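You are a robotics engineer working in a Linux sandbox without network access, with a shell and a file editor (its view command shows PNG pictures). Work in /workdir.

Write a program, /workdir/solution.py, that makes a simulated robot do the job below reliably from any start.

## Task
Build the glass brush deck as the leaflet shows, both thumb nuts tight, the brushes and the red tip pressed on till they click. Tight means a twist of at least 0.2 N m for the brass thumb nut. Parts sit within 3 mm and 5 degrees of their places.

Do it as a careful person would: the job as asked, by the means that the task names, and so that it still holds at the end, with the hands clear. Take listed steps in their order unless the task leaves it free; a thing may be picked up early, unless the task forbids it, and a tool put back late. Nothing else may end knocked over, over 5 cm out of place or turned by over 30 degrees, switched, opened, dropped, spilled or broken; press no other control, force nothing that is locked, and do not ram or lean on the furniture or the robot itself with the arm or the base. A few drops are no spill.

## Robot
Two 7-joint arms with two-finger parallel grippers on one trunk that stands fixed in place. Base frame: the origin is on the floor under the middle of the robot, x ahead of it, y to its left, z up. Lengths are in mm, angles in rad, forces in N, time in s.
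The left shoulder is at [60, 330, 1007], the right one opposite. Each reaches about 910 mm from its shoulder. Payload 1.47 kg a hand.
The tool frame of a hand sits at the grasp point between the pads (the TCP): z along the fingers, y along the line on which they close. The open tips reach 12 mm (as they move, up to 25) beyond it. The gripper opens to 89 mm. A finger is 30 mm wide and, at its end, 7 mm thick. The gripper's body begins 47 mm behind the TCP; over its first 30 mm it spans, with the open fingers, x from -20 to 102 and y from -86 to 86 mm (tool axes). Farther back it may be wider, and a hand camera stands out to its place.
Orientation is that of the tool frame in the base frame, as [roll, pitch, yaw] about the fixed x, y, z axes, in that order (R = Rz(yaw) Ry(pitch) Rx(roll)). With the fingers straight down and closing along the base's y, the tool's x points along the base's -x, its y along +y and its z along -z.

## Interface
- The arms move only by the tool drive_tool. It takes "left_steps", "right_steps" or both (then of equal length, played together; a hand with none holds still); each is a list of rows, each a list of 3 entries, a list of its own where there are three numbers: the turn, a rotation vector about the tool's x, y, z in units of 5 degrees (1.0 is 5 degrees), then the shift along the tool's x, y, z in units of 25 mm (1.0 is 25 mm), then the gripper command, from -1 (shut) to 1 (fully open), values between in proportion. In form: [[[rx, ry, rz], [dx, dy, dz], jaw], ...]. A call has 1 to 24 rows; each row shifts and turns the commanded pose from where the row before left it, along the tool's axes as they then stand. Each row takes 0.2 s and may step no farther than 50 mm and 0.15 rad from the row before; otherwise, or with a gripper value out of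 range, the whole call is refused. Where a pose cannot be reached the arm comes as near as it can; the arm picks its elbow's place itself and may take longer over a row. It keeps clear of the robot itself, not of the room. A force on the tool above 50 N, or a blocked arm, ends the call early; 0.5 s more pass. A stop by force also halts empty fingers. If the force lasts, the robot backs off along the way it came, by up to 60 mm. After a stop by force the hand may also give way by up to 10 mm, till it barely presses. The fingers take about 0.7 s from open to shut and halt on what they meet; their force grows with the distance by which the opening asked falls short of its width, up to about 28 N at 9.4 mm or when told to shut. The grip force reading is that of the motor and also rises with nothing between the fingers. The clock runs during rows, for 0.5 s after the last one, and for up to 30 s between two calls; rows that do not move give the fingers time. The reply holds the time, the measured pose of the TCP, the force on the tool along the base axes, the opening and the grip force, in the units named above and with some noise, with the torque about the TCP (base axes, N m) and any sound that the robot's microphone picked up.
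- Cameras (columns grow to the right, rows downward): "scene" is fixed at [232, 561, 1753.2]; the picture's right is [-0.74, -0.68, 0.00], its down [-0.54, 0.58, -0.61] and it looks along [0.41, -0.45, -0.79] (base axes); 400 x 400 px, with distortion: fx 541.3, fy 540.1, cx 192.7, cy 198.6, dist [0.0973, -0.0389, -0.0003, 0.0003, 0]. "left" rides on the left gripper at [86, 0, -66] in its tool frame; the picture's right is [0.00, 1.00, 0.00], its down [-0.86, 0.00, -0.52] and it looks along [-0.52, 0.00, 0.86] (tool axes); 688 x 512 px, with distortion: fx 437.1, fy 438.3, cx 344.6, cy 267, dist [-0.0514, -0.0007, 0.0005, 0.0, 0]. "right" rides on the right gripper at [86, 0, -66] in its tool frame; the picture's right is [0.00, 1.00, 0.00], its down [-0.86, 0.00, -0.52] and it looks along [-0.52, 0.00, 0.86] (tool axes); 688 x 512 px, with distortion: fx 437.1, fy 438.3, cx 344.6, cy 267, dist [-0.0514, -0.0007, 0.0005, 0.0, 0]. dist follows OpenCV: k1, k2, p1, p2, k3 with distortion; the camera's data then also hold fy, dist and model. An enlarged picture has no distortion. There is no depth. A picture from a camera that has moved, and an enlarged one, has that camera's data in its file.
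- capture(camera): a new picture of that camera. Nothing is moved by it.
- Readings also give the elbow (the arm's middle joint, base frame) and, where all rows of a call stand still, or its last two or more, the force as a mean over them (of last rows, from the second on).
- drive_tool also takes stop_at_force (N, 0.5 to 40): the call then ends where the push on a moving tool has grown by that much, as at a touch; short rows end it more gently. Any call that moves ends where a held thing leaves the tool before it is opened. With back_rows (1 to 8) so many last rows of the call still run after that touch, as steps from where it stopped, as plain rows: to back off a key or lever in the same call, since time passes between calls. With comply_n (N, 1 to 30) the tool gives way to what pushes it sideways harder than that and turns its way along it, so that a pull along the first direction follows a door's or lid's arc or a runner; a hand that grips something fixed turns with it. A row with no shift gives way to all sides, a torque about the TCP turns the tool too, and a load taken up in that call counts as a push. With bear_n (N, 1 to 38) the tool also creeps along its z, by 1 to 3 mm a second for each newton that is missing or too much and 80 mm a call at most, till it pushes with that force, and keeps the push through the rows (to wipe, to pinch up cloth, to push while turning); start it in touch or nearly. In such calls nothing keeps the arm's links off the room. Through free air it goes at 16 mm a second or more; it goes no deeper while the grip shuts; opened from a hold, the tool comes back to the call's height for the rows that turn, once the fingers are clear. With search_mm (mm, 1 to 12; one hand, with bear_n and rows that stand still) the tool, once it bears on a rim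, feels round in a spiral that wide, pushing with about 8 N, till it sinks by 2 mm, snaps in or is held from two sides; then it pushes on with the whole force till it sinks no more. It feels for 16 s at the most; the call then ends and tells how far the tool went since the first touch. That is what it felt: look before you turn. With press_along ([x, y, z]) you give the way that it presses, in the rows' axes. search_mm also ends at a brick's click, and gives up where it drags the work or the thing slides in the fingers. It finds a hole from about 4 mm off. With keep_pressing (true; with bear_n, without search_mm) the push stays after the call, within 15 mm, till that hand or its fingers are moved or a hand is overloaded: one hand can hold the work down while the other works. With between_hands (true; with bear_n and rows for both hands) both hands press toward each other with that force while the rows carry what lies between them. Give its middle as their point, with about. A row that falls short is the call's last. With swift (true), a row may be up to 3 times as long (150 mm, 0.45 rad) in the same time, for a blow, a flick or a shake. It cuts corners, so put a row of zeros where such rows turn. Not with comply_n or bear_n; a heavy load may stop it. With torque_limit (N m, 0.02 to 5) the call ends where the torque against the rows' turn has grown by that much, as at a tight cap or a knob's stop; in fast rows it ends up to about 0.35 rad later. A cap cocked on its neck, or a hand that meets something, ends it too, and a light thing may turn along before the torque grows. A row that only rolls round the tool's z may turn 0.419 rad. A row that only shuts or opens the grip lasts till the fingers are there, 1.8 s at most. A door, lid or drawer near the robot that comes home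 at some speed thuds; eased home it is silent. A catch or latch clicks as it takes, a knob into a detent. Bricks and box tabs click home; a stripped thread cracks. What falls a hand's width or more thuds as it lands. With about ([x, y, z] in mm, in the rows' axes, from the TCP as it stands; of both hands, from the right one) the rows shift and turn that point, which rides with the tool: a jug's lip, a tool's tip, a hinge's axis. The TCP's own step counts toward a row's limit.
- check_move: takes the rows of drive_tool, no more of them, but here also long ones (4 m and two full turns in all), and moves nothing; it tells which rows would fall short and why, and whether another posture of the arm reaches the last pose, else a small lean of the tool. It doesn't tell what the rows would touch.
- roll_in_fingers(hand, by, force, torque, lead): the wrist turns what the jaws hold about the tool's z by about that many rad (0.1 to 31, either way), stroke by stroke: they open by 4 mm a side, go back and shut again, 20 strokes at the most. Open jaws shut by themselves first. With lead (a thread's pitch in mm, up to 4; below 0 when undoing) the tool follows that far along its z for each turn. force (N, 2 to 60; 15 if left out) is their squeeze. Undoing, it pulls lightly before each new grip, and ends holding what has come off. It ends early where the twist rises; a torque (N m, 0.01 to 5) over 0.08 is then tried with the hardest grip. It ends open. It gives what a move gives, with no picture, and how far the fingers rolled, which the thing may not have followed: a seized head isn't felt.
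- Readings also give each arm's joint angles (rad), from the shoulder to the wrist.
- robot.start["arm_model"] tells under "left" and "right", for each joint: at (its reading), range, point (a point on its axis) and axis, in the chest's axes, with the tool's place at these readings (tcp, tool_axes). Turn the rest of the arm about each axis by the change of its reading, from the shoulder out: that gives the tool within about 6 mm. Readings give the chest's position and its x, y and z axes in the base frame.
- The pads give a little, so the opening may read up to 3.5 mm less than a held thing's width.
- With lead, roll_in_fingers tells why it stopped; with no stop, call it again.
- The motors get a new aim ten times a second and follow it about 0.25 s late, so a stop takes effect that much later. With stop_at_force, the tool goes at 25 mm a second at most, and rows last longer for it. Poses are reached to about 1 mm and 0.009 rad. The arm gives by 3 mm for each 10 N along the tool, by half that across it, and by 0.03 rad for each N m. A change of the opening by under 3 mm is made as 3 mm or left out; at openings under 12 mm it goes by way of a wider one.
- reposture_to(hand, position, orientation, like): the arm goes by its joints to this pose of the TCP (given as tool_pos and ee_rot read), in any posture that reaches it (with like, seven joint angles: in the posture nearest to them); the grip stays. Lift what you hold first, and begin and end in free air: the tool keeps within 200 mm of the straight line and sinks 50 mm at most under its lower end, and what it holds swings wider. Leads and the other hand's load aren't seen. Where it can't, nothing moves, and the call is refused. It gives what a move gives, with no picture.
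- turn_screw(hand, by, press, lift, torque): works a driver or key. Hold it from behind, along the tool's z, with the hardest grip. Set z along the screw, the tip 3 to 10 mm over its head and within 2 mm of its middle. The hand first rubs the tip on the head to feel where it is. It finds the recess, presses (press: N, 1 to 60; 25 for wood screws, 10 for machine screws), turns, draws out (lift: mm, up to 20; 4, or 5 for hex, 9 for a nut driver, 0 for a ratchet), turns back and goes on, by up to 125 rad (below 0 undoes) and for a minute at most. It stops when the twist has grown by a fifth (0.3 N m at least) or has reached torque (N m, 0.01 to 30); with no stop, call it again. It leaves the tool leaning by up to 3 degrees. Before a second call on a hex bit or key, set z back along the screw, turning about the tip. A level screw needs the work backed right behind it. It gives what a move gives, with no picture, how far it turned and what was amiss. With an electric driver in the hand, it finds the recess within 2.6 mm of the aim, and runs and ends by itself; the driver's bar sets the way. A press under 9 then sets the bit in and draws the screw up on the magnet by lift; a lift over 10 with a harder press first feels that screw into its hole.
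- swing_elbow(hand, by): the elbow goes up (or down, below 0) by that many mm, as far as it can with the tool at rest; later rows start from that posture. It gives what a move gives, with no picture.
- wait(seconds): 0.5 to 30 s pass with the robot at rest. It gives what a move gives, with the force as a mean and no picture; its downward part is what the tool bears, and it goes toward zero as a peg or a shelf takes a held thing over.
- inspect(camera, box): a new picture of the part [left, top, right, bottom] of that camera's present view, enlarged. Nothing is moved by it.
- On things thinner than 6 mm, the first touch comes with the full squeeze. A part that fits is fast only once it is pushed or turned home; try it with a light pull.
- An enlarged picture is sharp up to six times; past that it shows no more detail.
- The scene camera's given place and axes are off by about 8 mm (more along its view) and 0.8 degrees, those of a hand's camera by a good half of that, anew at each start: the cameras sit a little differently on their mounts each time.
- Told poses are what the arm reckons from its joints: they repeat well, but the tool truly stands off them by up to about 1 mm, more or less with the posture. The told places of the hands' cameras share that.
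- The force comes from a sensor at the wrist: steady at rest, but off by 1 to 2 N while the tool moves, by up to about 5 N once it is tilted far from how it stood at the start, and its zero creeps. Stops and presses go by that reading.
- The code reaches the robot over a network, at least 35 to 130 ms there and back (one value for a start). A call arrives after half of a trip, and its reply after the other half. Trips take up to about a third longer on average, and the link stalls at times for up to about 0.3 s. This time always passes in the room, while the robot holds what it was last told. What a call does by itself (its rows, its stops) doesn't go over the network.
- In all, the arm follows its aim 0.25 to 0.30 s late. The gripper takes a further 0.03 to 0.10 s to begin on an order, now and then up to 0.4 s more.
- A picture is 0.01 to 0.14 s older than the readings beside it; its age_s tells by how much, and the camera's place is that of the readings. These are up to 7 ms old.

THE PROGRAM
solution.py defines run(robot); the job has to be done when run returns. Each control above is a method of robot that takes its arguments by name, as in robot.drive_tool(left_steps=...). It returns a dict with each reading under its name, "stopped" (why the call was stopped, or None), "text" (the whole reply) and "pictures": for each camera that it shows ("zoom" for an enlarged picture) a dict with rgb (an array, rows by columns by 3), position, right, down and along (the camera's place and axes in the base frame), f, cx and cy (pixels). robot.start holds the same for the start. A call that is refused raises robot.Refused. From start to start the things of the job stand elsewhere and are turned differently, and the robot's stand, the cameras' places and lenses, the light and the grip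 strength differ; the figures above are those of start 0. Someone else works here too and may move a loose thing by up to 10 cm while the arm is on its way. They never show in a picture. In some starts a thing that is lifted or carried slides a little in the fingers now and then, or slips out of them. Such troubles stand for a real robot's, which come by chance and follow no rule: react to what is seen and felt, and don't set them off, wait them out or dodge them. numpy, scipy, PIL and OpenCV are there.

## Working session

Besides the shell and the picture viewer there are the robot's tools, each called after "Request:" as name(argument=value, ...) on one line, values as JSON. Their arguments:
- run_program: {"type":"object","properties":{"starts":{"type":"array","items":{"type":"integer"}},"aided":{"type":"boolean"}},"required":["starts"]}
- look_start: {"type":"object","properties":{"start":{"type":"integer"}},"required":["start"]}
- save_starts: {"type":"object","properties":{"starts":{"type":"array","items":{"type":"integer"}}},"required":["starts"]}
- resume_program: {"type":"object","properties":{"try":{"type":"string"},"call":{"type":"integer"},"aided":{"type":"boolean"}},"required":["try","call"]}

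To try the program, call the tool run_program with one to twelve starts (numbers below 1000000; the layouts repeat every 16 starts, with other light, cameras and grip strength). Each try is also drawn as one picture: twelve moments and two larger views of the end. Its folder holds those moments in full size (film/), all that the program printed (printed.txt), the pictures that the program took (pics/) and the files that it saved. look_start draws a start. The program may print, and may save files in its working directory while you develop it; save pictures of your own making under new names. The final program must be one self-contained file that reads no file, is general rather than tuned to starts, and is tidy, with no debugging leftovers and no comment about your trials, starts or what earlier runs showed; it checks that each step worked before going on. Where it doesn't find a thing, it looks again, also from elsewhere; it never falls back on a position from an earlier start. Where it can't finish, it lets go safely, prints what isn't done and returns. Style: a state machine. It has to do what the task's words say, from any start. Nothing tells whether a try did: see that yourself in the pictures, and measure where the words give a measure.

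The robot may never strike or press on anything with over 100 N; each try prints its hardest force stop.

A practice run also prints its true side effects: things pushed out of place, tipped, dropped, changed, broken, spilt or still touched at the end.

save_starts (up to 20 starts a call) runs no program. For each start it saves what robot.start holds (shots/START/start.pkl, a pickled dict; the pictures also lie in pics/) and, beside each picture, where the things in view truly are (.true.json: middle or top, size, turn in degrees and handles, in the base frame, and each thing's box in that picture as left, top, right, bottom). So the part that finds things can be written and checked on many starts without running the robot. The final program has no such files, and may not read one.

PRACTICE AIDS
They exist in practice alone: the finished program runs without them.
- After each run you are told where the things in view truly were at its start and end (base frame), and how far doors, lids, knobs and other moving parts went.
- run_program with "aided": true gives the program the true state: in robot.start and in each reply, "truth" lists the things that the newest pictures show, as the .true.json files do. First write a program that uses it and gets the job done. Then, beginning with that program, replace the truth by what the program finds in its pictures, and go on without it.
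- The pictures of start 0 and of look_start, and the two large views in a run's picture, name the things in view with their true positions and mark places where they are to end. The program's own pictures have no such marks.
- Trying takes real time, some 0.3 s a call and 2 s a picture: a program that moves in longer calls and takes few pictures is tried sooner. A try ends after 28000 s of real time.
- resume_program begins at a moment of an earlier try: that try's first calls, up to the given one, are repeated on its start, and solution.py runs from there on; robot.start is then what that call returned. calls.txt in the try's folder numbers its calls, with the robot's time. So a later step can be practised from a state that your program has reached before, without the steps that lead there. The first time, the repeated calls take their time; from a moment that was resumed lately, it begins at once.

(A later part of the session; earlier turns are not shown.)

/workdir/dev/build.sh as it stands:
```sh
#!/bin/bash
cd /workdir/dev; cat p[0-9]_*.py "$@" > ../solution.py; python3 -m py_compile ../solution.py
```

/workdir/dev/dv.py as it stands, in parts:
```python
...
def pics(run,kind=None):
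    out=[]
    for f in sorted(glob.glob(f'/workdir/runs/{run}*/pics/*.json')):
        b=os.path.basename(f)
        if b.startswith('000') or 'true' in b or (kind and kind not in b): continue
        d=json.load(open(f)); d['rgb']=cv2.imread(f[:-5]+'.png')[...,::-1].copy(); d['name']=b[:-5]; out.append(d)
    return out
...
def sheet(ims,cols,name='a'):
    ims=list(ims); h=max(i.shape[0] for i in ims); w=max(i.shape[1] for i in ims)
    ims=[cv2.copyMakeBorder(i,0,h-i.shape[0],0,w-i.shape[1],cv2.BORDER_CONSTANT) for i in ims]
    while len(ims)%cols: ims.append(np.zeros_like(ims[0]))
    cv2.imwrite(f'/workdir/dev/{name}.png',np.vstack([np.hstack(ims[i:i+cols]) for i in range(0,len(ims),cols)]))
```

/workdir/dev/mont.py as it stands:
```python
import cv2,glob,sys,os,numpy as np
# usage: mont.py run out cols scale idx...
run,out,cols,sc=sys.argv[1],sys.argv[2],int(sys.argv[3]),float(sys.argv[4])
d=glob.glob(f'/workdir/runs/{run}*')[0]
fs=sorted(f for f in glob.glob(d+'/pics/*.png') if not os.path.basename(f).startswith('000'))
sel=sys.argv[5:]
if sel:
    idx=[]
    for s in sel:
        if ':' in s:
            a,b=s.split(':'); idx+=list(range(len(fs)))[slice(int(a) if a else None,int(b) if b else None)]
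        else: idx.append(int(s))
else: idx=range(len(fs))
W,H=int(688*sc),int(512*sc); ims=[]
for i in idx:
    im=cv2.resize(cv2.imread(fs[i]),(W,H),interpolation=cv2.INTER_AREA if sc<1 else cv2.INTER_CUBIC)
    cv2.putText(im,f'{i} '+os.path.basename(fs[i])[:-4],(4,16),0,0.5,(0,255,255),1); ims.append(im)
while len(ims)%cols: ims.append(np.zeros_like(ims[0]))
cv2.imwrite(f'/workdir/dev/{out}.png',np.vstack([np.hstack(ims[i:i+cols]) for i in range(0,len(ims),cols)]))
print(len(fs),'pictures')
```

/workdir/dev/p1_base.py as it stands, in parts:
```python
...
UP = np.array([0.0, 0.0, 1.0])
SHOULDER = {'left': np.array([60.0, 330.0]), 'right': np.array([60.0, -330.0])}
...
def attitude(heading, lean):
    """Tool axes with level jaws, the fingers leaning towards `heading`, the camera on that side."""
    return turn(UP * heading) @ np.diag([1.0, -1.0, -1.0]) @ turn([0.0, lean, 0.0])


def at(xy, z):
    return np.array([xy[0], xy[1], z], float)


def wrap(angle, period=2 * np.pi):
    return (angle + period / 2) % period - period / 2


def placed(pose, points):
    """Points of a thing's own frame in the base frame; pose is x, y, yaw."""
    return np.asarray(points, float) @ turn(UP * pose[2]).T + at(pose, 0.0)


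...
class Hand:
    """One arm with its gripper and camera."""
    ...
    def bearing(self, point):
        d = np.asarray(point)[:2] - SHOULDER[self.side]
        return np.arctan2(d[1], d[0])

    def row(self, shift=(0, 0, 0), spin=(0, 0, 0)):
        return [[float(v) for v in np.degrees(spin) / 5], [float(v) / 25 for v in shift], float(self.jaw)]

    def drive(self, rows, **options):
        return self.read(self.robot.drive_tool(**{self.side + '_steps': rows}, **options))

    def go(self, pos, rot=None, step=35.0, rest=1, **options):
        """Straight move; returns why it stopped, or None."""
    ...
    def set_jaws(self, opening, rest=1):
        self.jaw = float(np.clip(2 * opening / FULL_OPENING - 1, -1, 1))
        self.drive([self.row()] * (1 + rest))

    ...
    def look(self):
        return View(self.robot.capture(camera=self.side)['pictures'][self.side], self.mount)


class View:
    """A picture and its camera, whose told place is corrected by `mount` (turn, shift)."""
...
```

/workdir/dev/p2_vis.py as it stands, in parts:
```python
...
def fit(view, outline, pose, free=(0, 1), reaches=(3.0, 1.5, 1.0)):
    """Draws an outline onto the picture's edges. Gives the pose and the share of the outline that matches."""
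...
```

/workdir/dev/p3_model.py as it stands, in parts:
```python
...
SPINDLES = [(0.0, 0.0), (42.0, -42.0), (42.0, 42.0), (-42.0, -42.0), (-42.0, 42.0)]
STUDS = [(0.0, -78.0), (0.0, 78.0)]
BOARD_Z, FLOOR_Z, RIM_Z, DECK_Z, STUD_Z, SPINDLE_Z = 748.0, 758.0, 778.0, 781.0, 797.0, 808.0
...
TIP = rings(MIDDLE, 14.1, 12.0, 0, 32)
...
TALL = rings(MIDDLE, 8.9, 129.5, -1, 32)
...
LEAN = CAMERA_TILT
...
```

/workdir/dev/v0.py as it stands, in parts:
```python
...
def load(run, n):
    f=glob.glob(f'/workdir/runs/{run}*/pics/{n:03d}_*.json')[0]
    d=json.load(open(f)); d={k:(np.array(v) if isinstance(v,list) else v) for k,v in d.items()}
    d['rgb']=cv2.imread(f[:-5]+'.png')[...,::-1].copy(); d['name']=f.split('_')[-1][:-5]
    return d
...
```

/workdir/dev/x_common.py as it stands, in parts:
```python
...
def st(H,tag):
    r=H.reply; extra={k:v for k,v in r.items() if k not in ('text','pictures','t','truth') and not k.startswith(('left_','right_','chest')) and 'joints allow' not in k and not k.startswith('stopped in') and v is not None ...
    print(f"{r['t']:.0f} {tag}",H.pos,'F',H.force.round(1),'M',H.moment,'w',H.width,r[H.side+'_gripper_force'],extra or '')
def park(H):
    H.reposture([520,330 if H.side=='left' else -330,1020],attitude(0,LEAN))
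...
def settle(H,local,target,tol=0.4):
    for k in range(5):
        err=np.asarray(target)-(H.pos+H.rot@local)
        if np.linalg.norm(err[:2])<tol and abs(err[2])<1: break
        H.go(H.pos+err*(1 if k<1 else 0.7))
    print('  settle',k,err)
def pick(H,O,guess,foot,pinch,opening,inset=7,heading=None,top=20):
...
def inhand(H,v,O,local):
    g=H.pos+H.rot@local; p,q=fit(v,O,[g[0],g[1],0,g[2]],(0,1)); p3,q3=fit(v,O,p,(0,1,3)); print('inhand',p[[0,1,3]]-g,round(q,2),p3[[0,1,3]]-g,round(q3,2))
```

Request:
resume_program(try="013_start0", call=178, aided=true)

```text
start 0: the program ran to its end; ended at 583 s after 15 calls; force stops 0; side effects: none; picture: runs/019_start0/film.png
truly, at the start (base frame, mm): brush deck case middle [731.0, -24.0, 774.0], turned -105.0 degrees; orange drive wheel middle [659.0, 280.0, 758.0], turned -94.0 degrees; white drive wheel middle [666.0, 369.0, 758.0], turned -94.0 degrees; white drive wheel middle [653.0, 191.0, 758.0], turned -94.0 degrees; white drive wheel middle [586.0, 330.0, 758.0], turned -94.0 degrees; white drive wheel middle [579.0, 242.0, 758.0], turned -94.0 degrees; deck plate middle [779.0, 271.0, 767.0], turned -94.0 degrees; tall black glass brush middle [732.0, -250.0, 814.0], turned -90.0 degrees; short blue glass brush middle [652.0, -208.0, 799.0], turned -90.0 degrees; short blue glass brush middle [653.0, -296.0, 799.0], turned -90.0 degrees; short blue glass brush middle [653.0, -384.0, 799.0], turned -90.0 degrees; short blue glass brush middle [733.0, -340.0, 799.0], turned -90.0 degrees; red brush tip middle [573.0, -296.0, 760.0], turned -90.0 degrees; brass thumb nut middle [572.0, -226.0, 756.0], turned -90.0 degrees; brass thumb nut middle [573.0, -366.0, 756.0],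 turned -90.0 degrees; brush board middle [708.0, -295.0, 753.0], turned -90.0 degrees
truly, at the end (base frame, mm): brush deck case middle [731.0, -24.0, 774.0], turned -105.0 degrees; white drive wheel middle [680.0, -55.0, 768.0], turned -113.0 degrees; white drive wheel middle [702.0, 27.0, 768.0], turned -120.0 degrees; deck plate middle [732.0, -25.0, 789.0], turned -105.0 degrees; tall black glass brush middle [732.0, -250.0, 814.0], turned -90.0 degrees; short blue glass brush middle [652.0, -208.0, 799.0], turned -90.0 degrees; short blue glass brush middle [653.0, -296.0, 799.0], turned -90.0 degrees; short blue glass brush middle [653.0, -384.0, 799.0], turned -90.0 degrees; short blue glass brush middle [733.0, -340.0, 799.0], turned -90.0 degrees; red brush tip middle [573.0, -296.0, 760.0], turned -90.0 degrees; brass thumb nut middle [711.0, -100.0, 789.0], turned -139.0 degrees; brass thumb nut middle [573.0, -366.0, 756.0], turned -90.0 degrees; brush board middle [708.0, -295.0, 753.0], turned -90.0 degrees; brush deck leaflet middle [997.0, 59.0, 873.0], turned -90.0 degrees; drive wheel board middle [709.0, 276.0, 748.0], turned -94.0 degrees; wine red napkin middle [993.0, -306.0, 757.0], its own corners [[950.0, -199.0, 741.0], [1083.0, -253.0, 749.0], [1035.0, -420.0, 741.0], [881.0, -365.0, 741.0]], 38% lying open
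truly, parts that move: brown carton back bottom flap turns from 90 (shut) to 0 (open) degrees: 0 at the start, 0 to 0 on the way, 0 at the end
[(-168.0, 790.0)]
0.1 [-105.0, -86.0] the twist at the wrist rose to the torque asked for 4.992 4 [710.6 -99.6 806.9] []
0.15 [-105.0, -93.0] the twist at the wrist rose to the torque asked for 0.017 2 [710.6 -99.5 807. ] []
0.2 [-105.0, -96.0] the twist at the wrist rose to the torque asked for 0.017 2 [710.5 -99.5 807. ] []
0.25 [-105.0, -100.0] the twist at the wrist rose to the torque asked for 0.017 2 [710.6 -99.4 807. ] []
0.3 [-105.0, -104.0] the twist at the wrist rose to the torque asked for 0.017 2 [710.6 -99.3 806.9] []
0.35 [-105.0, -111.0] the twist at the wrist rose to the torque asked for 0.017 2 [710.5 -99.1 806.8] []
0.4 [-105.0, -113.0] the twist at the wrist rose to the torque asked for 0.017 2 [710.6 -99.2 806.6] []
0.4 [-105.0, -128.0] the twist at the wrist rose to the torque asked for 0.175 2 [710.9 -98.8 806.8] []
0.45 [-105.0, -138.0] None 2.007 3 [711.1 -99.1 806.8] []
0.5 [-105.0, -139.0] None 2.007 3 [711.2 -99.9 806.6] []
0.6 [-105.0, -139.0] None 2.007 4 [711.3 -99.5 806.4] []
0.8 [-105.0, -139.0] None 2.007 3 [ 711.1 -100.4  806.8] []
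[(-139.0, 789.0)]
```

```bash
cd /workdir/dev; tail -1 ../runs/018_start0/calls.txt; cat > x11.py <<'EOF'
def run(robot):
    np.set_printoptions(precision=2)
    L, R = Hand(robot,'left'), Hand(robot,'right')
    R.mount=np.array([0.00348, 0.00468, 0.00356, -0.681, -1.86604, 3.53222])
    case=np.array([731.0,-24.6,-0.261,0])
    L.jaw=0; L.go(L.pos+UP*30-np.array([30,0,0])); park(L)
    R.jaw=0
    local,Rg=pick(R,TALL,np.array([732,-250.]),BOARD_Z,114,38,top=131)
    R.go(R.pos+UP*120); st(R,'lifted'); R.look()
    t=placed(case,[at(SPINDLES[0],SPINDLE_Z+15)])[0]; Rp=attitude(R.bearing(t),LEAN)
    R.go(t-Rp@local+UP*40,Rp); R.go(t-Rp@local-30*Rp[:,0]*[1,1,0]); v=R.look(); inhand(R,v,TALL,local)
    t=placed(case,[at(SPINDLES[0],SPINDLE_Z+4)])[0]; settle(R,local,t); st(R,'over'); R.look()
    R.go(R.pos-UP*40,stop_at_force=3); st(R,'in'); print('foot',R.pos+R.rot@local-at(t,0)); R.look()
    for k in range(8):
        R.go(R.pos-UP*2.0,rest=2); st(R,'push'); print('foot',R.pos+R.rot@local-at(t,0))
        if R.force[2]>30: break
    R.look()
    R.set_jaws(38); st(R,'open'); v=R.look(); inhand(R,v,TALL,local)
    R.go(R.pos+UP*40); R.look()
EOF
./build.sh x_common.py x11.py
```

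```text
250 650.9 s capture
```

Request:
resume_program(try="018_start0", call=250)

```text
start 0: the program ran to its end; ended at 686 s after 31 calls; force stops 0; side effects: none; picture: runs/020_start0/film.png
truly, at the start (base frame, mm): brush deck case middle [731.0, -24.0, 774.0], turned -105.0 degrees; orange drive wheel middle [659.0, 280.0, 758.0], turned -94.0 degrees; white drive wheel middle [666.0, 369.0, 758.0], turned -94.0 degrees; white drive wheel middle [653.0, 191.0, 758.0], turned -94.0 degrees; white drive wheel middle [586.0, 330.0, 758.0], turned -94.0 degrees; white drive wheel middle [579.0, 242.0, 758.0], turned -94.0 degrees; deck plate middle [779.0, 271.0, 767.0], turned -94.0 degrees; tall black glass brush middle [732.0, -250.0, 814.0], turned -90.0 degrees; short blue glass brush middle [652.0, -208.0, 799.0], turned -90.0 degrees; short blue glass brush middle [653.0, -296.0, 799.0], turned -90.0 degrees; short blue glass brush middle [653.0, -384.0, 799.0], turned -90.0 degrees; short blue glass brush middle [733.0, -340.0, 799.0], turned -90.0 degrees; red brush tip middle [573.0, -296.0, 760.0], turned -90.0 degrees; brass thumb nut middle [572.0, -226.0, 756.0], turned -90.0 degrees; brass thumb nut middle [573.0, -366.0, 756.0], turned -90.0 degrees; brush board middle [708.0, -295.0, 753.0], turned -90.0 degrees
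truly, at the end (base frame, mm): brush deck case middle [731.0, -24.0, 774.0], turned -105.0 degrees; orange drive wheel middle [731.0, -24.0, 768.0], turned -118.0 degrees; white drive wheel middle [783.0, 6.0, 768.0], turned -122.0 degrees; white drive wheel middle [680.0, -54.0, 768.0], turned -113.0 degrees; white drive wheel middle [701.0, 27.0, 768.0], turned -120.0 degrees; deck plate middle [732.0, -25.0, 789.0], turned -105.0 degrees; tall black glass brush middle [731.0, -24.0, 851.0], turned -75.0 degrees; short blue glass brush middle [652.0, -208.0, 799.0], turned -90.0 degrees; short blue glass brush middle [652.0, -296.0, 799.0], turned -90.0 degrees; short blue glass brush middle [653.0, -384.0, 799.0], turned -90.0 degrees; short blue glass brush middle [733.0, -341.0, 799.0], turned -90.0 degrees; red brush tip middle [573.0, -296.0, 760.0], turned -90.0 degrees; brass thumb nut middle [711.0, -99.0, 789.0], turned -110.0 degrees; brass thumb nut middle [751.0, 52.0, 789.0], turned -116.0 degrees; brush deck leaflet middle [997.0, 59.0, 873.0], turned -90.0 degrees; drive wheel board middle [709.0, 276.0, 748.0], turned -94.0 degrees
found 1.0 [ 731.92 -250.77    0.    748.  ] 1.0
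  settle 1 [-0.06  0.39 -0.45]
661 down [ 724.6 -251.6  891.7] F [-1.2  0.3  1.3] M [ 0.06 -0.13  0.02] w 37.1 0.5 
663 shut [ 724.4 -251.8  892.2] F [-1.2  0.1  3.3] M [-0.01 -0.07 -0.01] w 17.6 27.8 
gripped [ 731.28 -252.48    0.    748.  ] 0.34375 tool y [-68.73   1.39 126.95]
665 lifted [ 724.6 -251.8 1011.1] F [-0.7  0.3 -0.6] M [-0.02 -0.09 -0.02] w 17.6 27.9 
inhand [-0.14 -0.16  0.  ] 0.44 [2.43 0.36 7.99] 0.5
  settle 1 [ 0.07 -0.37  0.91]
670 over [724.5 -25.7 955.3] F [-0.7 -0.2 -0.3] M [ 0.03 -0.07 -0.01] w 17.6 27.8 
672 in [724.8 -26.4 948.7] F [-0.7 -0.1 -0.7] M [ 0.02 -0.1  -0.02] w 17.6 28.1 {'stopped': "stopped in row 1 (right hand): the force on the tool changed by as much as was asked; the commanded pose now lies on the row's line, as far along as t"}
foot [ -0.02  -0.47 804.47]
673 push [724.9 -26.2 947.6] F [-0.8 -0.1 -0.8] M [ 0.03 -0.16 -0.03] w 17.6 28.1 
foot [  0.34  -0.15 803.39]
674 push [725.  -26.4 944.8] F [-1.  -0.3 -0.6] M [ 0.05 -0.12 -0.01] w 17.6 27.7 
foot [  0.44  -0.35 800.59]
676 push [725.  -26.4 943.7] F [-0.9 -0.5 -0.4] M [ 0.06 -0.09  0.01] w 17.6 27.6 
foot [  0.44  -0.35 799.49]
677 push [724.5 -26.  941.1] F [-0.4 -0.6 -0.4] M [-0.08 -0.13 -0.01] w 17.6 27.9 
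foot [  0.15  -0.4  796.89]
678 push [724.5 -26.  939. ] F [-0.6 -0.6 -0.1] M [ 0.   -0.1  -0.02] w 17.6 27.8 
foot [  0.04  -0.17 794.79]
680 push [724.7 -26.1 937.5] F [-0.8 -0.6 -0.1] M [ 0.02 -0.12 -0.01] w 17.6 27.7 
foot [  0.13  -0.03 793.29]
681 push [724.8 -26.2 935.4] F [-0.7 -0.5 -0.3] M [ 0.01 -0.13 -0.01] w 17.6 28.1 
foot [  0.23  -0.13 791.19]
682 push [724.9 -26.  933.6] F [-1.1 -0.4 -0.1] M [ 0.01 -0.13 -0.03] w 17.6 27.5 
foot [  0.33   0.07 789.39]
684 open [724.8 -26.  933.5] F [-1.1 -0.1  0.5] M [ 0.03 -0.1  -0.01] w 38.4 0.0 
inhand [ 1.47 -0.95  0.  ] 0.47 [ -3.75  -2.24 -15.9 ] 0.88
```

```bash
cd /workdir/dev; cat ../runs/020_start0/printed.txt | cut -c1-250|head -20; python3 mont.py 020 a 3 0.6 1:
```

```text
found 1.0 [ 731.92 -250.77    0.    748.  ] 1.0
  settle 1 [-0.06  0.39 -0.45]
661 down [ 724.6 -251.6  891.7] F [-1.2  0.3  1.3] M [ 0.06 -0.13  0.02] w 37.1 0.5 
663 shut [ 724.4 -251.8  892.2] F [-1.2  0.1  3.3] M [-0.01 -0.07 -0.01] w 17.6 27.8 
gripped [ 731.28 -252.48    0.    748.  ] 0.34375 tool y [-68.73   1.39 126.95]
665 lifted [ 724.6 -251.8 1011.1] F [-0.7  0.3 -0.6] M [-0.02 -0.09 -0.02] w 17.6 27.9 
inhand [-0.14 -0.16  0.  ] 0.44 [2.43 0.36 7.99] 0.5
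  settle 1 [ 0.07 -0.37  0.91]
670 over [724.5 -25.7 955.3] F [-0.7 -0.2 -0.3] M [ 0.03 -0.07 -0.01] w 17.6 27.8 
672 in [724.8 -26.4 948.7] F [-0.7 -0.1 -0.7] M [ 0.02 -0.1  -0.02] w 17.6 28.1 {'stopped': "stopped in row 1 (right hand): the force on the tool changed by as much as was asked; the commanded pose now lies on the row's line, as far along as t"}
foot [ -0.02  -0.47 804.47]
673 push [724.9 -26.2 947.6] F [-0.8 -0.1 -0.8] M [ 0.03 -0.16 -0.03] w 17.6 28.1 
foot [  0.34  -0.15 803.39]
674 push [725.  -26.4 944.8] F [-1.  -0.3 -0.6] M [ 0.05 -0.12 -0.01] w 17.6 27.7 
foot [  0.44  -0.35 800.59]
676 push [725.  -26.4 943.7] F [-0.9 -0.5 -0.4] M [ 0.06 -0.09  0.01] w 17.6 27.6 
foot [  0.44  -0.35 799.49]
677 push [724.5 -26.  941.1] F [-0.4 -0.6 -0.4] M [-0.08 -0.13 -0.01] w 17.6 27.9 
foot [  0.15  -0.4  796.89]
678 push [724.5 -26.  939. ] F [-0.6 -0.6 -0.1] M [ 0.   -0.1  -0.02] w 17.6 27.8 
10 pictures
```

View /workdir/dev/a.png

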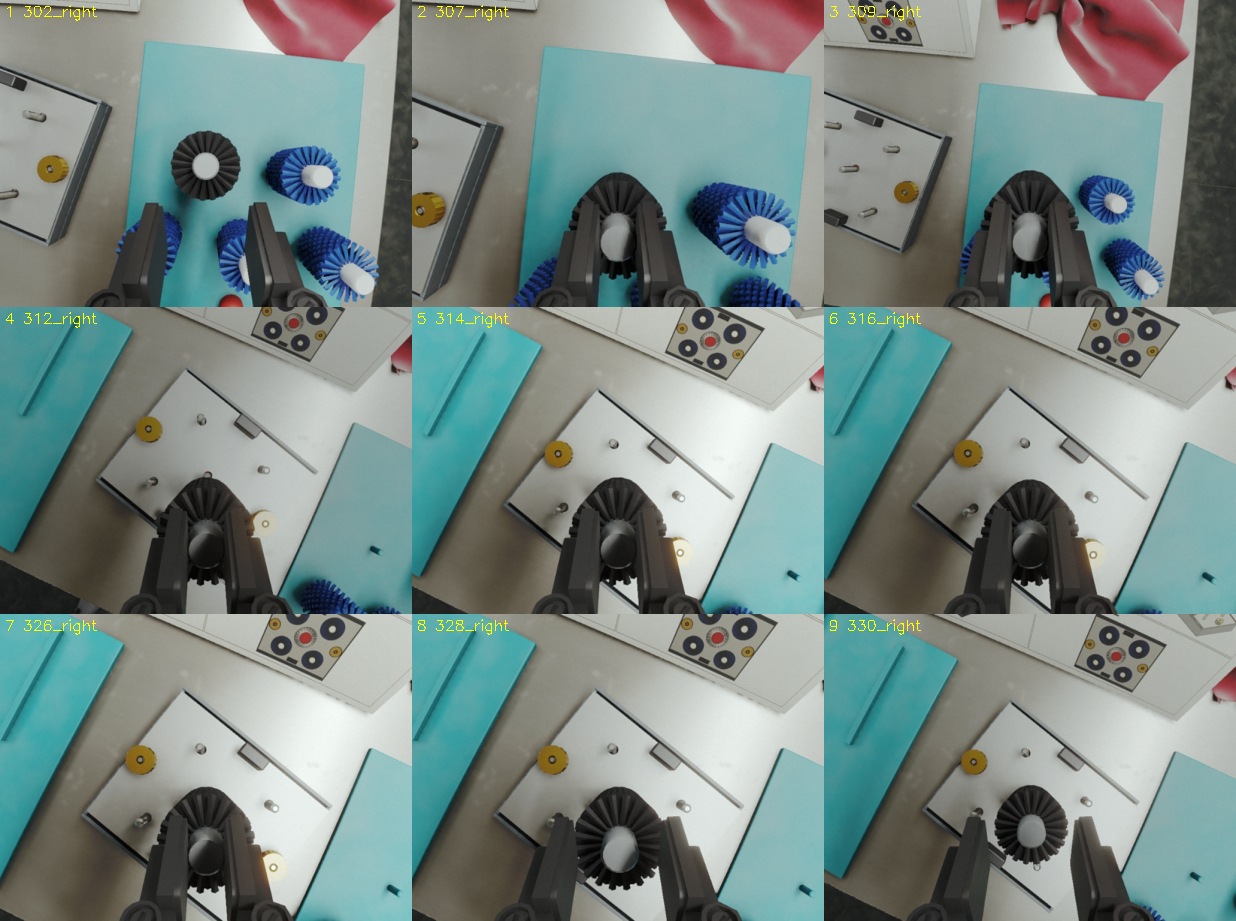

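```bash
cd /workdir/dev; tail -6 ../runs/020_start0/calls.txt; cat > x12.py <<'EOF'
def run(robot):
    np.set_printoptions(precision=2)
    L, R = Hand(robot,'left'), Hand(robot,'right')
    R.mount=np.array([0.00348, 0.00468, 0.00356, -0.681, -1.86604, 3.53222])
    case=np.array([731.0,-24.6,-0.261,0])
    R.jaw=-1; local=np.array([-68.73,1.39,126.95])
    for k in range(14):
        R.go(R.pos-UP*1.5,rest=2); st(R,'push %.1f'%(R.pos+R.rot@local)[2])
        if R.force[2]>25: break
    R.look()
    R.set_jaws(38); st(R,'open'); v=R.look()
    R.go(R.pos+UP*40); v=R.look(); print(fit(v,TALL,[731,-24.6,0,782],(0,1,3)))
    R.go(R.pos+UP*40); R.go(np.array([570,-290,1000]))
    local,Rg=pick(R,TIP,np.array([573,-296.]),BOARD_Z,4,46,top=23)
    R.go(R.pos+UP*190); st(R,'lifted'); R.look()
    t=placed(case,[at(SPINDLES[0],913+12)])[0]; Rp=attitude(R.bearing(t),LEAN)
    R.go(t-Rp@local-35*Rp[:,0]*[1,1,0]+UP*10,Rp); v=R.look(); inhand(R,v,TIP,local); print(fit(v,TALL,[731,-24.6,0,782],(0,1)))
    t=placed(case,[at(SPINDLES[0],913+4)])[0]; settle(R,local,t); st(R,'over'); R.look()
    for k in range(14):
        R.go(R.pos-UP*2,rest=2); st(R,'push %.1f'%(R.pos+R.rot@local)[2])
        if R.force[2]>25: break
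    R.set_jaws(44); st(R,'open'); v=R.look()
    R.go(R.pos+UP*40); R.look()
EOF
./build.sh x_common.py x12.py
```

```text
276 682.2 s drive_tool
277 682.3 s capture
278 683.9 s drive_tool
279 684.0 s capture
280 685.4 s drive_tool
281 685.5 s capture
```

Request:
resume_program(try="020_start0", call=277)

```text
start 0: the program ran to its end; ended at 750 s after 55 calls; force stops 0; side effects: none; picture: runs/021_start0/film.png
truly, at the start (base frame, mm): brush deck case middle [731.0, -24.0, 774.0], turned -105.0 degrees; orange drive wheel middle [659.0, 280.0, 758.0], turned -94.0 degrees; white drive wheel middle [666.0, 369.0, 758.0], turned -94.0 degrees; white drive wheel middle [653.0, 191.0, 758.0], turned -94.0 degrees; white drive wheel middle [586.0, 330.0, 758.0], turned -94.0 degrees; white drive wheel middle [579.0, 242.0, 758.0], turned -94.0 degrees; deck plate middle [779.0, 271.0, 767.0], turned -94.0 degrees; tall black glass brush middle [732.0, -250.0, 814.0], turned -90.0 degrees; short blue glass brush middle [652.0, -208.0, 799.0], turned -90.0 degrees; short blue glass brush middle [653.0, -296.0, 799.0], turned -90.0 degrees; short blue glass brush middle [653.0, -384.0, 799.0], turned -90.0 degrees; short blue glass brush middle [733.0, -340.0, 799.0], turned -90.0 degrees; red brush tip middle [573.0, -296.0, 760.0], turned -90.0 degrees; brass thumb nut middle [572.0, -226.0, 756.0], turned -90.0 degrees; brass thumb nut middle [573.0, -366.0, 756.0], turned -90.0 degrees; brush board middle [708.0, -295.0, 753.0], turned -90.0 degrees
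truly, at the end (base frame, mm): brush deck case middle [731.0, -24.0, 774.0], turned -105.0 degrees; orange drive wheel middle [731.0, -24.0, 768.0], turned -118.0 degrees; white drive wheel middle [783.0, 6.0, 768.0], turned -122.0 degrees; white drive wheel middle [680.0, -54.0, 768.0], turned -113.0 degrees; white drive wheel middle [701.0, 27.0, 768.0], turned -120.0 degrees; deck plate middle [732.0, -25.0, 789.0], turned -105.0 degrees; tall black glass brush middle [731.0, -24.0, 851.0], turned -71.0 degrees; short blue glass brush middle [652.0, -208.0, 799.0], turned -90.0 degrees; short blue glass brush middle [652.0, -296.0, 799.0], turned -90.0 degrees; short blue glass brush middle [653.0, -384.0, 799.0], turned -90.0 degrees; short blue glass brush middle [733.0, -341.0, 799.0], turned -90.0 degrees; red brush tip middle [731.0, -24.0, 917.0], turned -69.0 degrees; brass thumb nut middle [711.0, -99.0, 789.0], turned -110.0 degrees; brass thumb nut middle [751.0, 52.0, 789.0], turned -116.0 degrees; brush deck leaflet middle [997.0, 59.0, 873.0], turned -90.0 degrees; drive wheel board middle [709.0, 276.0, 748.0], turned -94.0 degrees
16  0.04 -0.05] w 17.3 27.7 
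697 push 785.0 [725.5 -25.8 929.2] F [-3.2 -1.8 12.1] M [-0.14  0.04 -0.04] w 17.3 28.1 
698 push 785.0 [725.6 -25.7 929.1] F [-3.6 -2.1 13.9] M [-0.17  0.08 -0.05] w 17.3 27.8 
699 push 785.0 [725.9 -25.6 929.1] F [-3.9 -2.2 14.9] M [-0.2   0.11 -0.05] w 17.3 27.9 
700 push 785.0 [726.2 -25.6 929.1] F [-4.4 -2.4 16.6] M [-0.25  0.15 -0.05] w 17.3 27.5 
703 open [725.6 -25.8 929.2] F [-1.1 -0.   0.3] M [ 0.02 -0.14 -0.03] w 38.4 0.1 
(array([731.  , -24.22,   0.  , 783.99]), 0.78125)
found 0.97 [ 572.17 -296.96    0.    748.  ] 1.0
  settle 0 [0.15 0.17 0.85]
714 down [ 565.2 -297.5  781.7] F [-1.1  0.2  0.1] M [ 0.01 -0.14 -0.01] w 46.4 0.1 
715 shut [ 564.9 -297.   782.1] F [-1.1  0.1  0.2] M [ 0.   -0.13 -0.01] w 28.2 28.3 
gripped [ 573.37 -296.73    0.    748.  ] 0.65625 tool y [-10.5    0.33  33.53]
718 lifted [ 564.8 -297.5  972.4] F [-1.3  0.2 -0.3] M [-0.01 -0.19 -0.03] w 28.2 28.0 
inhand [-2.26 -1.15  0.  ] 0.78 [-1.85 -0.96  1.05] 0.81
(array([731.  , -24.58,   0.  , 782.  ]), 0.9375)
  settle 4 [-0.25  0.56  0.02]
728 over [722.5 -27.5 951.4] F [-0.9 -0.1  0.3] M [ 0.02 -0.09 -0.03] w 28.2 28.0 
729 push 915.1 [722.9 -27.4 949.2] F [-1.  -0.1  0.2] M [ 0.04 -0.14 -0.02] w 28.2 28.2 
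730 push 913.2 [722.9 -27.5 947.3] F [-0.8  0.2  0.2] M [ 0.01 -0.11 -0.02] w 28.2 27.6 
732 push 911.1 [723.  -27.5 945.2] F [-1.   0.1  0.3] M [ 0.03 -0.14 -0.02] w 28.2 27.9 
733 push 909.1 [723.  -27.4 943.2] F [-1.   0.   0.3] M [ 0.   -0.13 -0.04] w 28.2 27.8 
734 push 907.1 [723.  -27.6 941.2] F [-0.8  0.   0. ] M [ 0.04 -0.12 -0.03] w 28.2 28.0 
736 push 906.1 [723.1 -27.4 940.2] F [-0.9 -0.   1.3] M [ 0.05 -0.14 -0.03] w 28.2 28.0 
737 push 905.9 [723.3 -27.4 940. ] F [-1.1 -0.1  3.9] M [ 0.03 -0.09 -0.02] w 28.2 27.9 
738 push 905.7 [723.8 -27.  939.8] F [-1.3 -0.1  4.9] M [ 0.01 -0.09 -0.04] w 28.2 27.9 
739 push 905.5 [723.8 -27.2 939.6] F [-1.4 -0.1  6.6] M [ 0.05 -0.14 -0.03] w 28.2 27.5 
741 push 905.4 [724.8 -26.6 939.4] F [-1.9 -0.6  8.3] M [ 0.04 -0.12 -0.02] w 28.2 27.8 
742 push 905.3 [724.8 -26.6 939.3] F [-1.6 -0.5  9.9] M [ 0.03 -0.14 -0.03] w 28.2 28.0 
743 push 905.2 [724.5 -26.5 939.2] F [-1.5 -0.6 11.5] M [ 0.05 -0.19 -0.03] w 28.2 27.9 
745 push 904.2 [725.1 -26.5 938.2] F [-1.6 -0.3 12.9] M [ 0.03 -0.16 -0.03] w 28.2 28.4 {'heard': 'snap'}
746 push 904.2 [725.3 -26.3 938.1] F [-1.7 -0.6 14.5] M [ 0.02 -0.11 -0.02] w 28.2 27.6 
748 open [724.6 -26.6 938.4] F [-1.2  0.4  0.4] M [-0.02 -0.14 -0.06] w 43.5 0.0
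```

```bash
cd /workdir/dev; cat ../runs/021_start0/printed.txt | cut -c1-200|head -24; python3 mont.py 021 a 3 0.6 1:
```

```text
684 push 788.0 [724.8 -26.2 932.2] F [-1.2 -0.1 -0.3] M [-0.04 -0.11 -0.04] w 17.6 28.4 
685 push 786.6 [724.8 -26.2 930.8] F [-0.8 -0.2 -0.3] M [-0.01 -0.1  -0.01] w 17.6 28.1 
686 push 785.3 [724.8 -26.3 929.5] F [-0.7 -0.  -0.3] M [-0.04 -0.09 -0.03] w 17.6 27.8 
688 push 785.2 [725.  -26.3 929.4] F [-1.3 -0.4  2.6] M [-0.06 -0.02 -0.03] w 17.6 27.3 
689 push 785.1 [725.2 -26.3 929.3] F [-1.6 -0.6  3.8] M [-0.05 -0.01 -0.02] w 17.6 27.8 
690 push 785.1 [725.2 -26.1 929.3] F [-1.6 -1.1  5.4] M [-0.15  0.02 -0.03] w 17.6 28.3 
691 push 785.1 [725.6 -25.9 929.3] F [-2.4 -1.   6.5] M [-0.11  0.06 -0.02] w 17.6 27.9 
693 push 785.0 [725.2 -25.9 929.2] F [-1.8 -1.2  7.8] M [-0.09 -0.03 -0.03] w 17.6 27.9 
694 push 785.0 [725.6 -25.7 929.2] F [-2.9 -2.   9.2] M [-0.14  0.03 -0.04] w 17.6 27.6 
695 push 785.0 [725.4 -25.8 929.2] F [-3.  -1.8 11.1] M [-0.16  0.04 -0.05] w 17.3 27.7 
697 push 785.0 [725.5 -25.8 929.2] F [-3.2 -1.8 12.1] M [-0.14  0.04 -0.04] w 17.3 28.1 
698 push 785.0 [725.6 -25.7 929.1] F [-3.6 -2.1 13.9] M [-0.17  0.08 -0.05] w 17.3 27.8 
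699 push 785.0 [725.9 -25.6 929.1] F [-3.9 -2.2 14.9] M [-0.2   0.11 -0.05] w 17.3 27.9 
700 push 785.0 [726.2 -25.6 929.1] F [-4.4 -2.4 16.6] M [-0.25  0.15 -0.05] w 17.3 27.5 
703 open [725.6 -25.8 929.2] F [-1.1 -0.   0.3] M [ 0.02 -0.14 -0.03] w 38.4 0.1 
(array([731.  , -24.22,   0.  , 783.99]), 0.78125)
found 0.97 [ 572.17 -296.96    0.    748.  ] 1.0
  settle 0 [0.15 0.17 0.85]
714 down [ 565.2 -297.5  781.7] F [-1.1  0.2  0.1] M [ 0.01 -0.14 -0.01] w 46.4 0.1 
715 shut [ 564.9 -297.   782.1] F [-1.1  0.1  0.2] M [ 0.   -0.13 -0.01] w 28.2 28.3 
gripped [ 573.37 -296.73    0.    748.  ] 0.65625 tool y [-10.5    0.33  33.53]
718 lifted [ 564.8 -297.5  972.4] F [-1.3  0.2 -0.3] M [-0.01 -0.19 -0.03] w 28.2 28.0 
inhand [-2.26 -1.15  0.  ] 0.78 [-1.85 -0.96  1.05] 0.81
(array([731.  , -24.58,   0.  , 782.  ]), 0.9375)
11 pictures
```

View /workdir/dev/a.png

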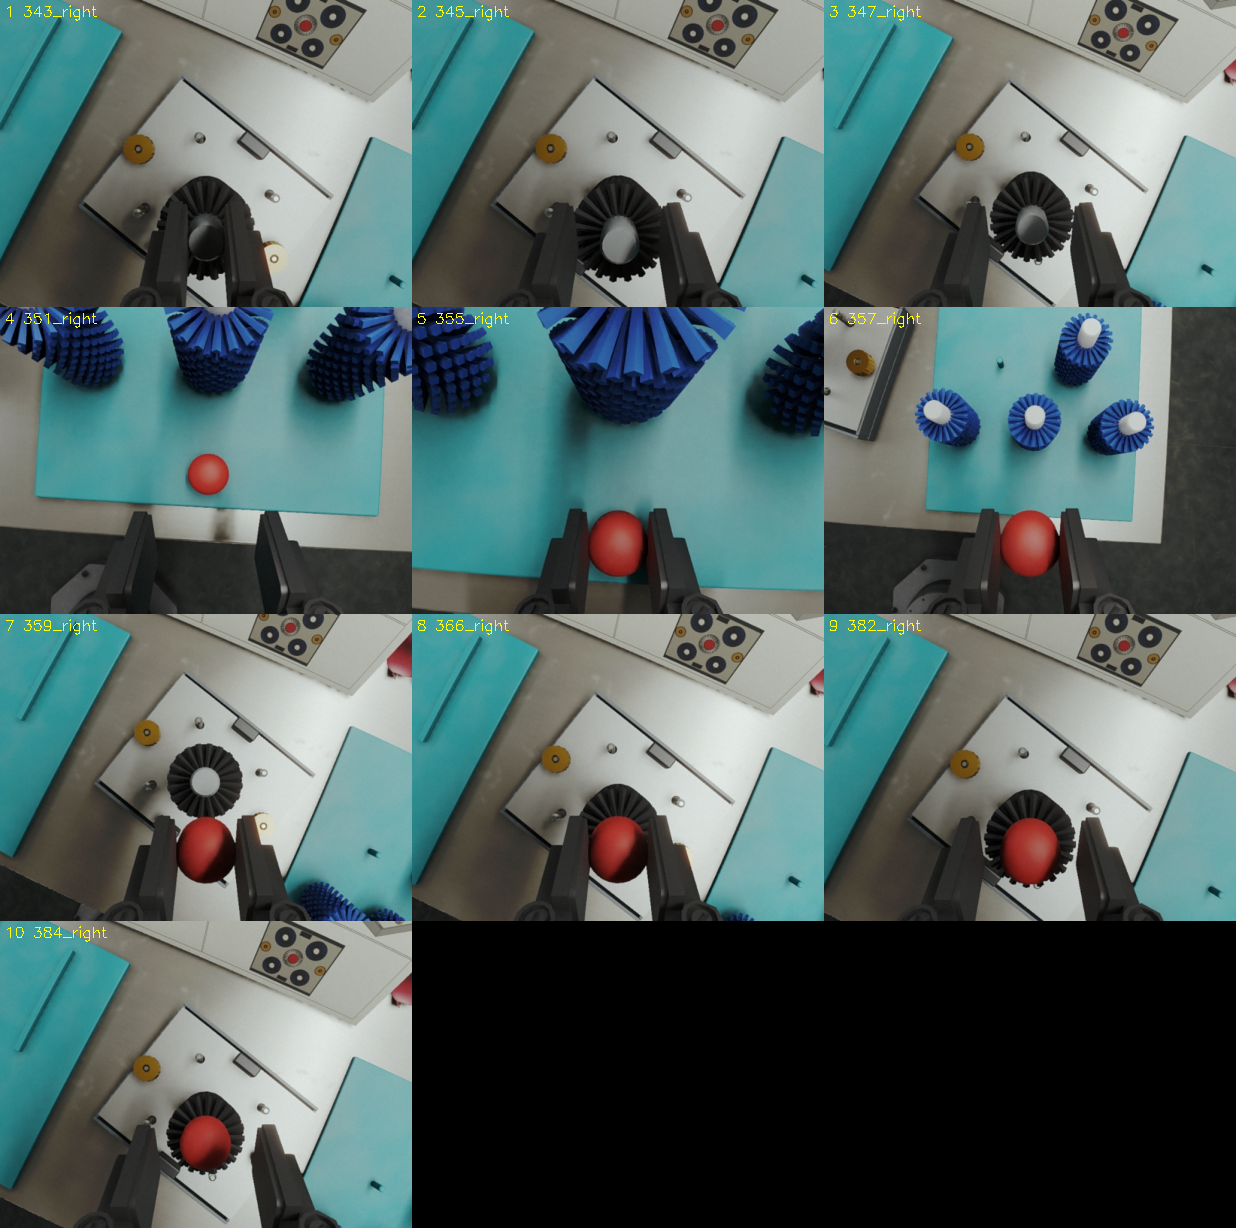

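```bash
cd /workdir/dev; sed -n 286,296p ../runs/021_start0/calls.txt; cat > x13.py <<'EOF'
def run(robot):
    np.set_printoptions(precision=2)
    L, R = Hand(robot,'left'), Hand(robot,'right')
    R.mount=np.array([0.00348, 0.00468, 0.00356, -0.681, -1.86604, 3.53222])
    R.jaw=-1; local=np.array([-68.73,1.39,126.95])
    for f in (18,22,26,30,34):
        R.drive([R.row()]*8,bear_n=f,press_along=[float(x) for x in R.rot.T@-UP]); st(R,'push %d %.1f'%(f,(R.pos+R.rot@local)[2]))
    R.look()
    R.set_jaws(38); st(R,'open'); v=R.look()
    R.go(R.pos+UP*40); v=R.look(); print(fit(v,TALL,[731,-24.6,0,782],(0,1,3)))
EOF
./build.sh x_common.py x13.py
```

```text
286 694.0 s drive_tool
287 695.3 s drive_tool
288 696.6 s drive_tool
289 697.9 s drive_tool
290 699.2 s drive_tool
291 700.5 s drive_tool
292 700.7 s capture
293 702.8 s drive_tool
294 703.0 s capture
295 704.3 s drive_tool
296 704.4 s capture
```

Request:
resume_program(try="021_start0", call=281)

```text
start 0: the program ran to its end; ended at 703 s after 10 calls; force stops 0; side effects: none; picture: runs/022_start0/film.png
truly, at the start (base frame, mm): brush deck case middle [731.0, -24.0, 774.0], turned -105.0 degrees; orange drive wheel middle [659.0, 280.0, 758.0], turned -94.0 degrees; white drive wheel middle [666.0, 369.0, 758.0], turned -94.0 degrees; white drive wheel middle [653.0, 191.0, 758.0], turned -94.0 degrees; white drive wheel middle [586.0, 330.0, 758.0], turned -94.0 degrees; white drive wheel middle [579.0, 242.0, 758.0], turned -94.0 degrees; deck plate middle [779.0, 271.0, 767.0], turned -94.0 degrees; tall black glass brush middle [732.0, -250.0, 814.0], turned -90.0 degrees; short blue glass brush middle [652.0, -208.0, 799.0], turned -90.0 degrees; short blue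 glass brush middle [653.0, -296.0, 799.0], turned -90.0 degrees; short blue glass brush middle [653.0, -384.0, 799.0], turned -90.0 degrees; short blue glass brush middle [733.0, -340.0, 799.0], turned -90.0 degrees; red brush tip middle [573.0, -296.0, 760.0], turned -90.0 degrees; brass thumb nut middle [572.0, -226.0, 756.0], turned -90.0 degrees; brass thumb nut middle [573.0, -366.0, 756.0], turned -90.0 degrees; brush board middle [708.0, -295.0, 753.0], turned -90.0 degrees
truly, at the end (base frame, mm): brush deck case middle [731.0, -24.0, 774.0], turned -105.0 degrees; white drive wheel middle [783.0, 6.0, 768.0], turned -122.0 degrees; white drive wheel middle [680.0, -54.0, 768.0], turned -113.0 degrees; white drive wheel middle [701.0, 27.0, 768.0], turned -120.0 degrees; deck plate middle [732.0, -25.0, 789.0], turned -105.0 degrees; tall black glass brush middle [731.0, -24.0, 849.0], turned -73.0 degrees; short blue glass brush middle [652.0, -208.0, 799.0], turned -90.0 degrees; short blue glass brush middle [652.0, -296.0, 799.0], turned -90.0 degrees; short blue glass brush middle [653.0, -384.0, 799.0], turned -90.0 degrees; short blue glass brush middle [733.0, -341.0, 799.0], turned -90.0 degrees; red brush tip middle [573.0, -296.0, 760.0], turned -90.0 degrees; brass thumb nut middle [711.0, -99.0, 789.0], turned -110.0 degrees; brass thumb nut middle [751.0, 52.0, 789.0], turned -116.0 degrees; brush deck leaflet middle [997.0, 59.0, 873.0], turned -90.0 degrees; brush board middle [708.0, -296.0, 753.0], turned -90.0 degrees; drive wheel board middle [709.0, 276.0, 748.0], turned -94.0 degrees
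690 push 18 784.9 [726.2 -25.7 929. ] F [-3.8 -2.2 13.7] M [-0.22  0.17 -0.02] w 17.3 27.8 
692 push 22 784.0 [726.2 -25.8 928.1] F [-6.9 -4.1 20.1] M [-0.23  0.28  0.  ] w 17.3 28.4 {'heard': 'snap'}
694 push 26 784.1 [726.1 -25.9 928.1] F [-9.  -5.  24.6] M [-0.21  0.26  0.01] w 17.3 28.2 
697 push 30 784.0 [726.  -25.9 928. ] F [-10.2  -5.5  28.7] M [-0.23  0.26 -0.01] w 17.3 28.2 
699 push 34 784.0 [726.  -25.9 928. ] F [-12.2  -6.5  32.9] M [-0.25  0.33  0.01] w 17.3 28.0 
702 open [724.4 -27.2 927.9] F [-1.1  0.1  0. ] M [-0.01 -0.15 -0.06] w 38.4 0.1 
(array([727.56, -26.68,   0.  , 772.28]), 0.84375)
```

```bash
cd /workdir/dev; cat > t6.py <<'EOF'
from dv import *
for s in range(16):
    T=json.load(open(f'/workdir/shots/{s}/pics/000_scene.true.json'))['things']
    for c in ('left','right'):
        T+= [t for t in json.load(open(f'/workdir/shots/{s}/pics/000_{c}.true.json'))['things']]
    case=[t for t in T if 'deck case' in t['name']]
    if not case: print(s,'nocase'); continue
    c=np.r_[case[0]['centre'][:2],wrap(np.radians(case[0]['yaw']+90),np.pi)]
    st=placed(c,[at(STUDS[0],0),at(STUDS[1],0)])[:,:2]; sp=placed(c,[at(x,0) for x in SPINDLES])[:,:2]
    d=lambda n:[round(min([np.linalg.norm(np.array(t['centre'][:2])-st[0]) for t in T if n in t['name']]+[999]))]
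    dd=lambda n:[round(min([np.linalg.norm(np.array(t['centre'][:2])-x) for t in T if n in t['name'] for x in sp]+[999]))]
    print(s,c[:2],round(np.degrees(c[2])),'stud-tall',d('tall'),'stud-blue',d('short'),'spindle-blue',dd('short'),'reach R',np.linalg.norm(sp-SHOULDER['right'],axis=1).max().round(),'Lstud from R',np.linalg.norm(st[1]-SHOULDER['right']).round(), sorted(set(t['name'] for t in T if not any(k in t['name'] for k in ('brush','wheel','deck','nut')))))
EOF
python3 t6.py
```

```text
0 [731. -24.] -15 stud-tall [152] stud-blue [124] spindle-blue [157] reach R 797.0 Lstud from R 789.0 []
1 [685.  16.] 17 stud-tall [210] stud-blue [164] spindle-blue [180] reach R 765.0 Lstud from R 735.0 []
2 [700.  24.] 2 stud-tall [215] stud-blue [181] spindle-blue [208] reach R 788.0 Lstud from R 770.0 []
3 [693. -35.] 9 stud-tall [154] stud-blue [111] spindle-blue [130] reach R 751.0 Lstud from R 724.0 []
4 [700. -10.] 0 stud-tall [181] stud-blue [139] spindle-blue [166] reach R 772.0 Lstud from R 754.0 []
5 [670.  -7.] 21 stud-tall [188] stud-blue [158] spindle-blue [167] reach R 738.0 Lstud from R 704.0 []
6 [709.  14.] -16 stud-tall [197] stud-blue [150] spindle-blue [190] reach R 794.0 Lstud from R 791.0 []
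7 [704. -23.] -3 stud-tall [169] stud-blue [136] spindle-blue [165] reach R 771.0 Lstud from R 754.0 []
8 [720. -17.] 8 stud-tall [162] stud-blue [135] spindle-blue [146] reach R 784.0 Lstud from R 757.0 []
9 [712. -47.] -6 stud-tall [142] stud-blue [115] spindle-blue [142] reach R 768.0 Lstud from R 752.0 []
10 [725. -14.] 7 stud-tall [159] stud-blue [148] spindle-blue [154] reach R 790.0 Lstud from R 764.0 []
11 [686. -16.] -32 stud-tall [204] stud-blue [145] spindle-blue [163] reach R 758.0 Lstud from R 768.0 []
12 [691. -36.] 5 stud-tall [166] stud-blue [127] spindle-blue [152] reach R 750.0 Lstud from R 726.0 []
13 [706.  -7.] 17 stud-tall [189] stud-blue [164] spindle-blue [170] reach R 771.0 Lstud from R 739.0 []
14 [722. -20.] -16 stud-tall [168] stud-blue [135] spindle-blue [172] reach R 790.0 Lstud from R 784.0 []
15 [681. -27.] -7 stud-tall [156] stud-blue [104] spindle-blue [143] reach R 749.0 Lstud from R 736.0 []
```

```bash
cd /workdir/dev; cat > t7.py <<'EOF'
from dv import *
M=np.array([0.00348, 0.00468, 0.00356, -0.681, -1.86604, 3.53222])
P=pics('021'); P0=pics('020')
ims=[]
v=View(P[5],M); ims.append(cv2.resize(v.rgb.astype(np.uint8)[0:512,150:540,::-1],None,fx=1,fy=1))
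v=View(P0[2],M); ims.append(cv2.resize(v.rgb.astype(np.uint8)[260:512,240:640,::-1],None,fx=2,fy=2,interpolation=cv2.INTER_CUBIC))
sheet(ims,2)
EOF
python3 t7.py
```

```text
(no output)
```

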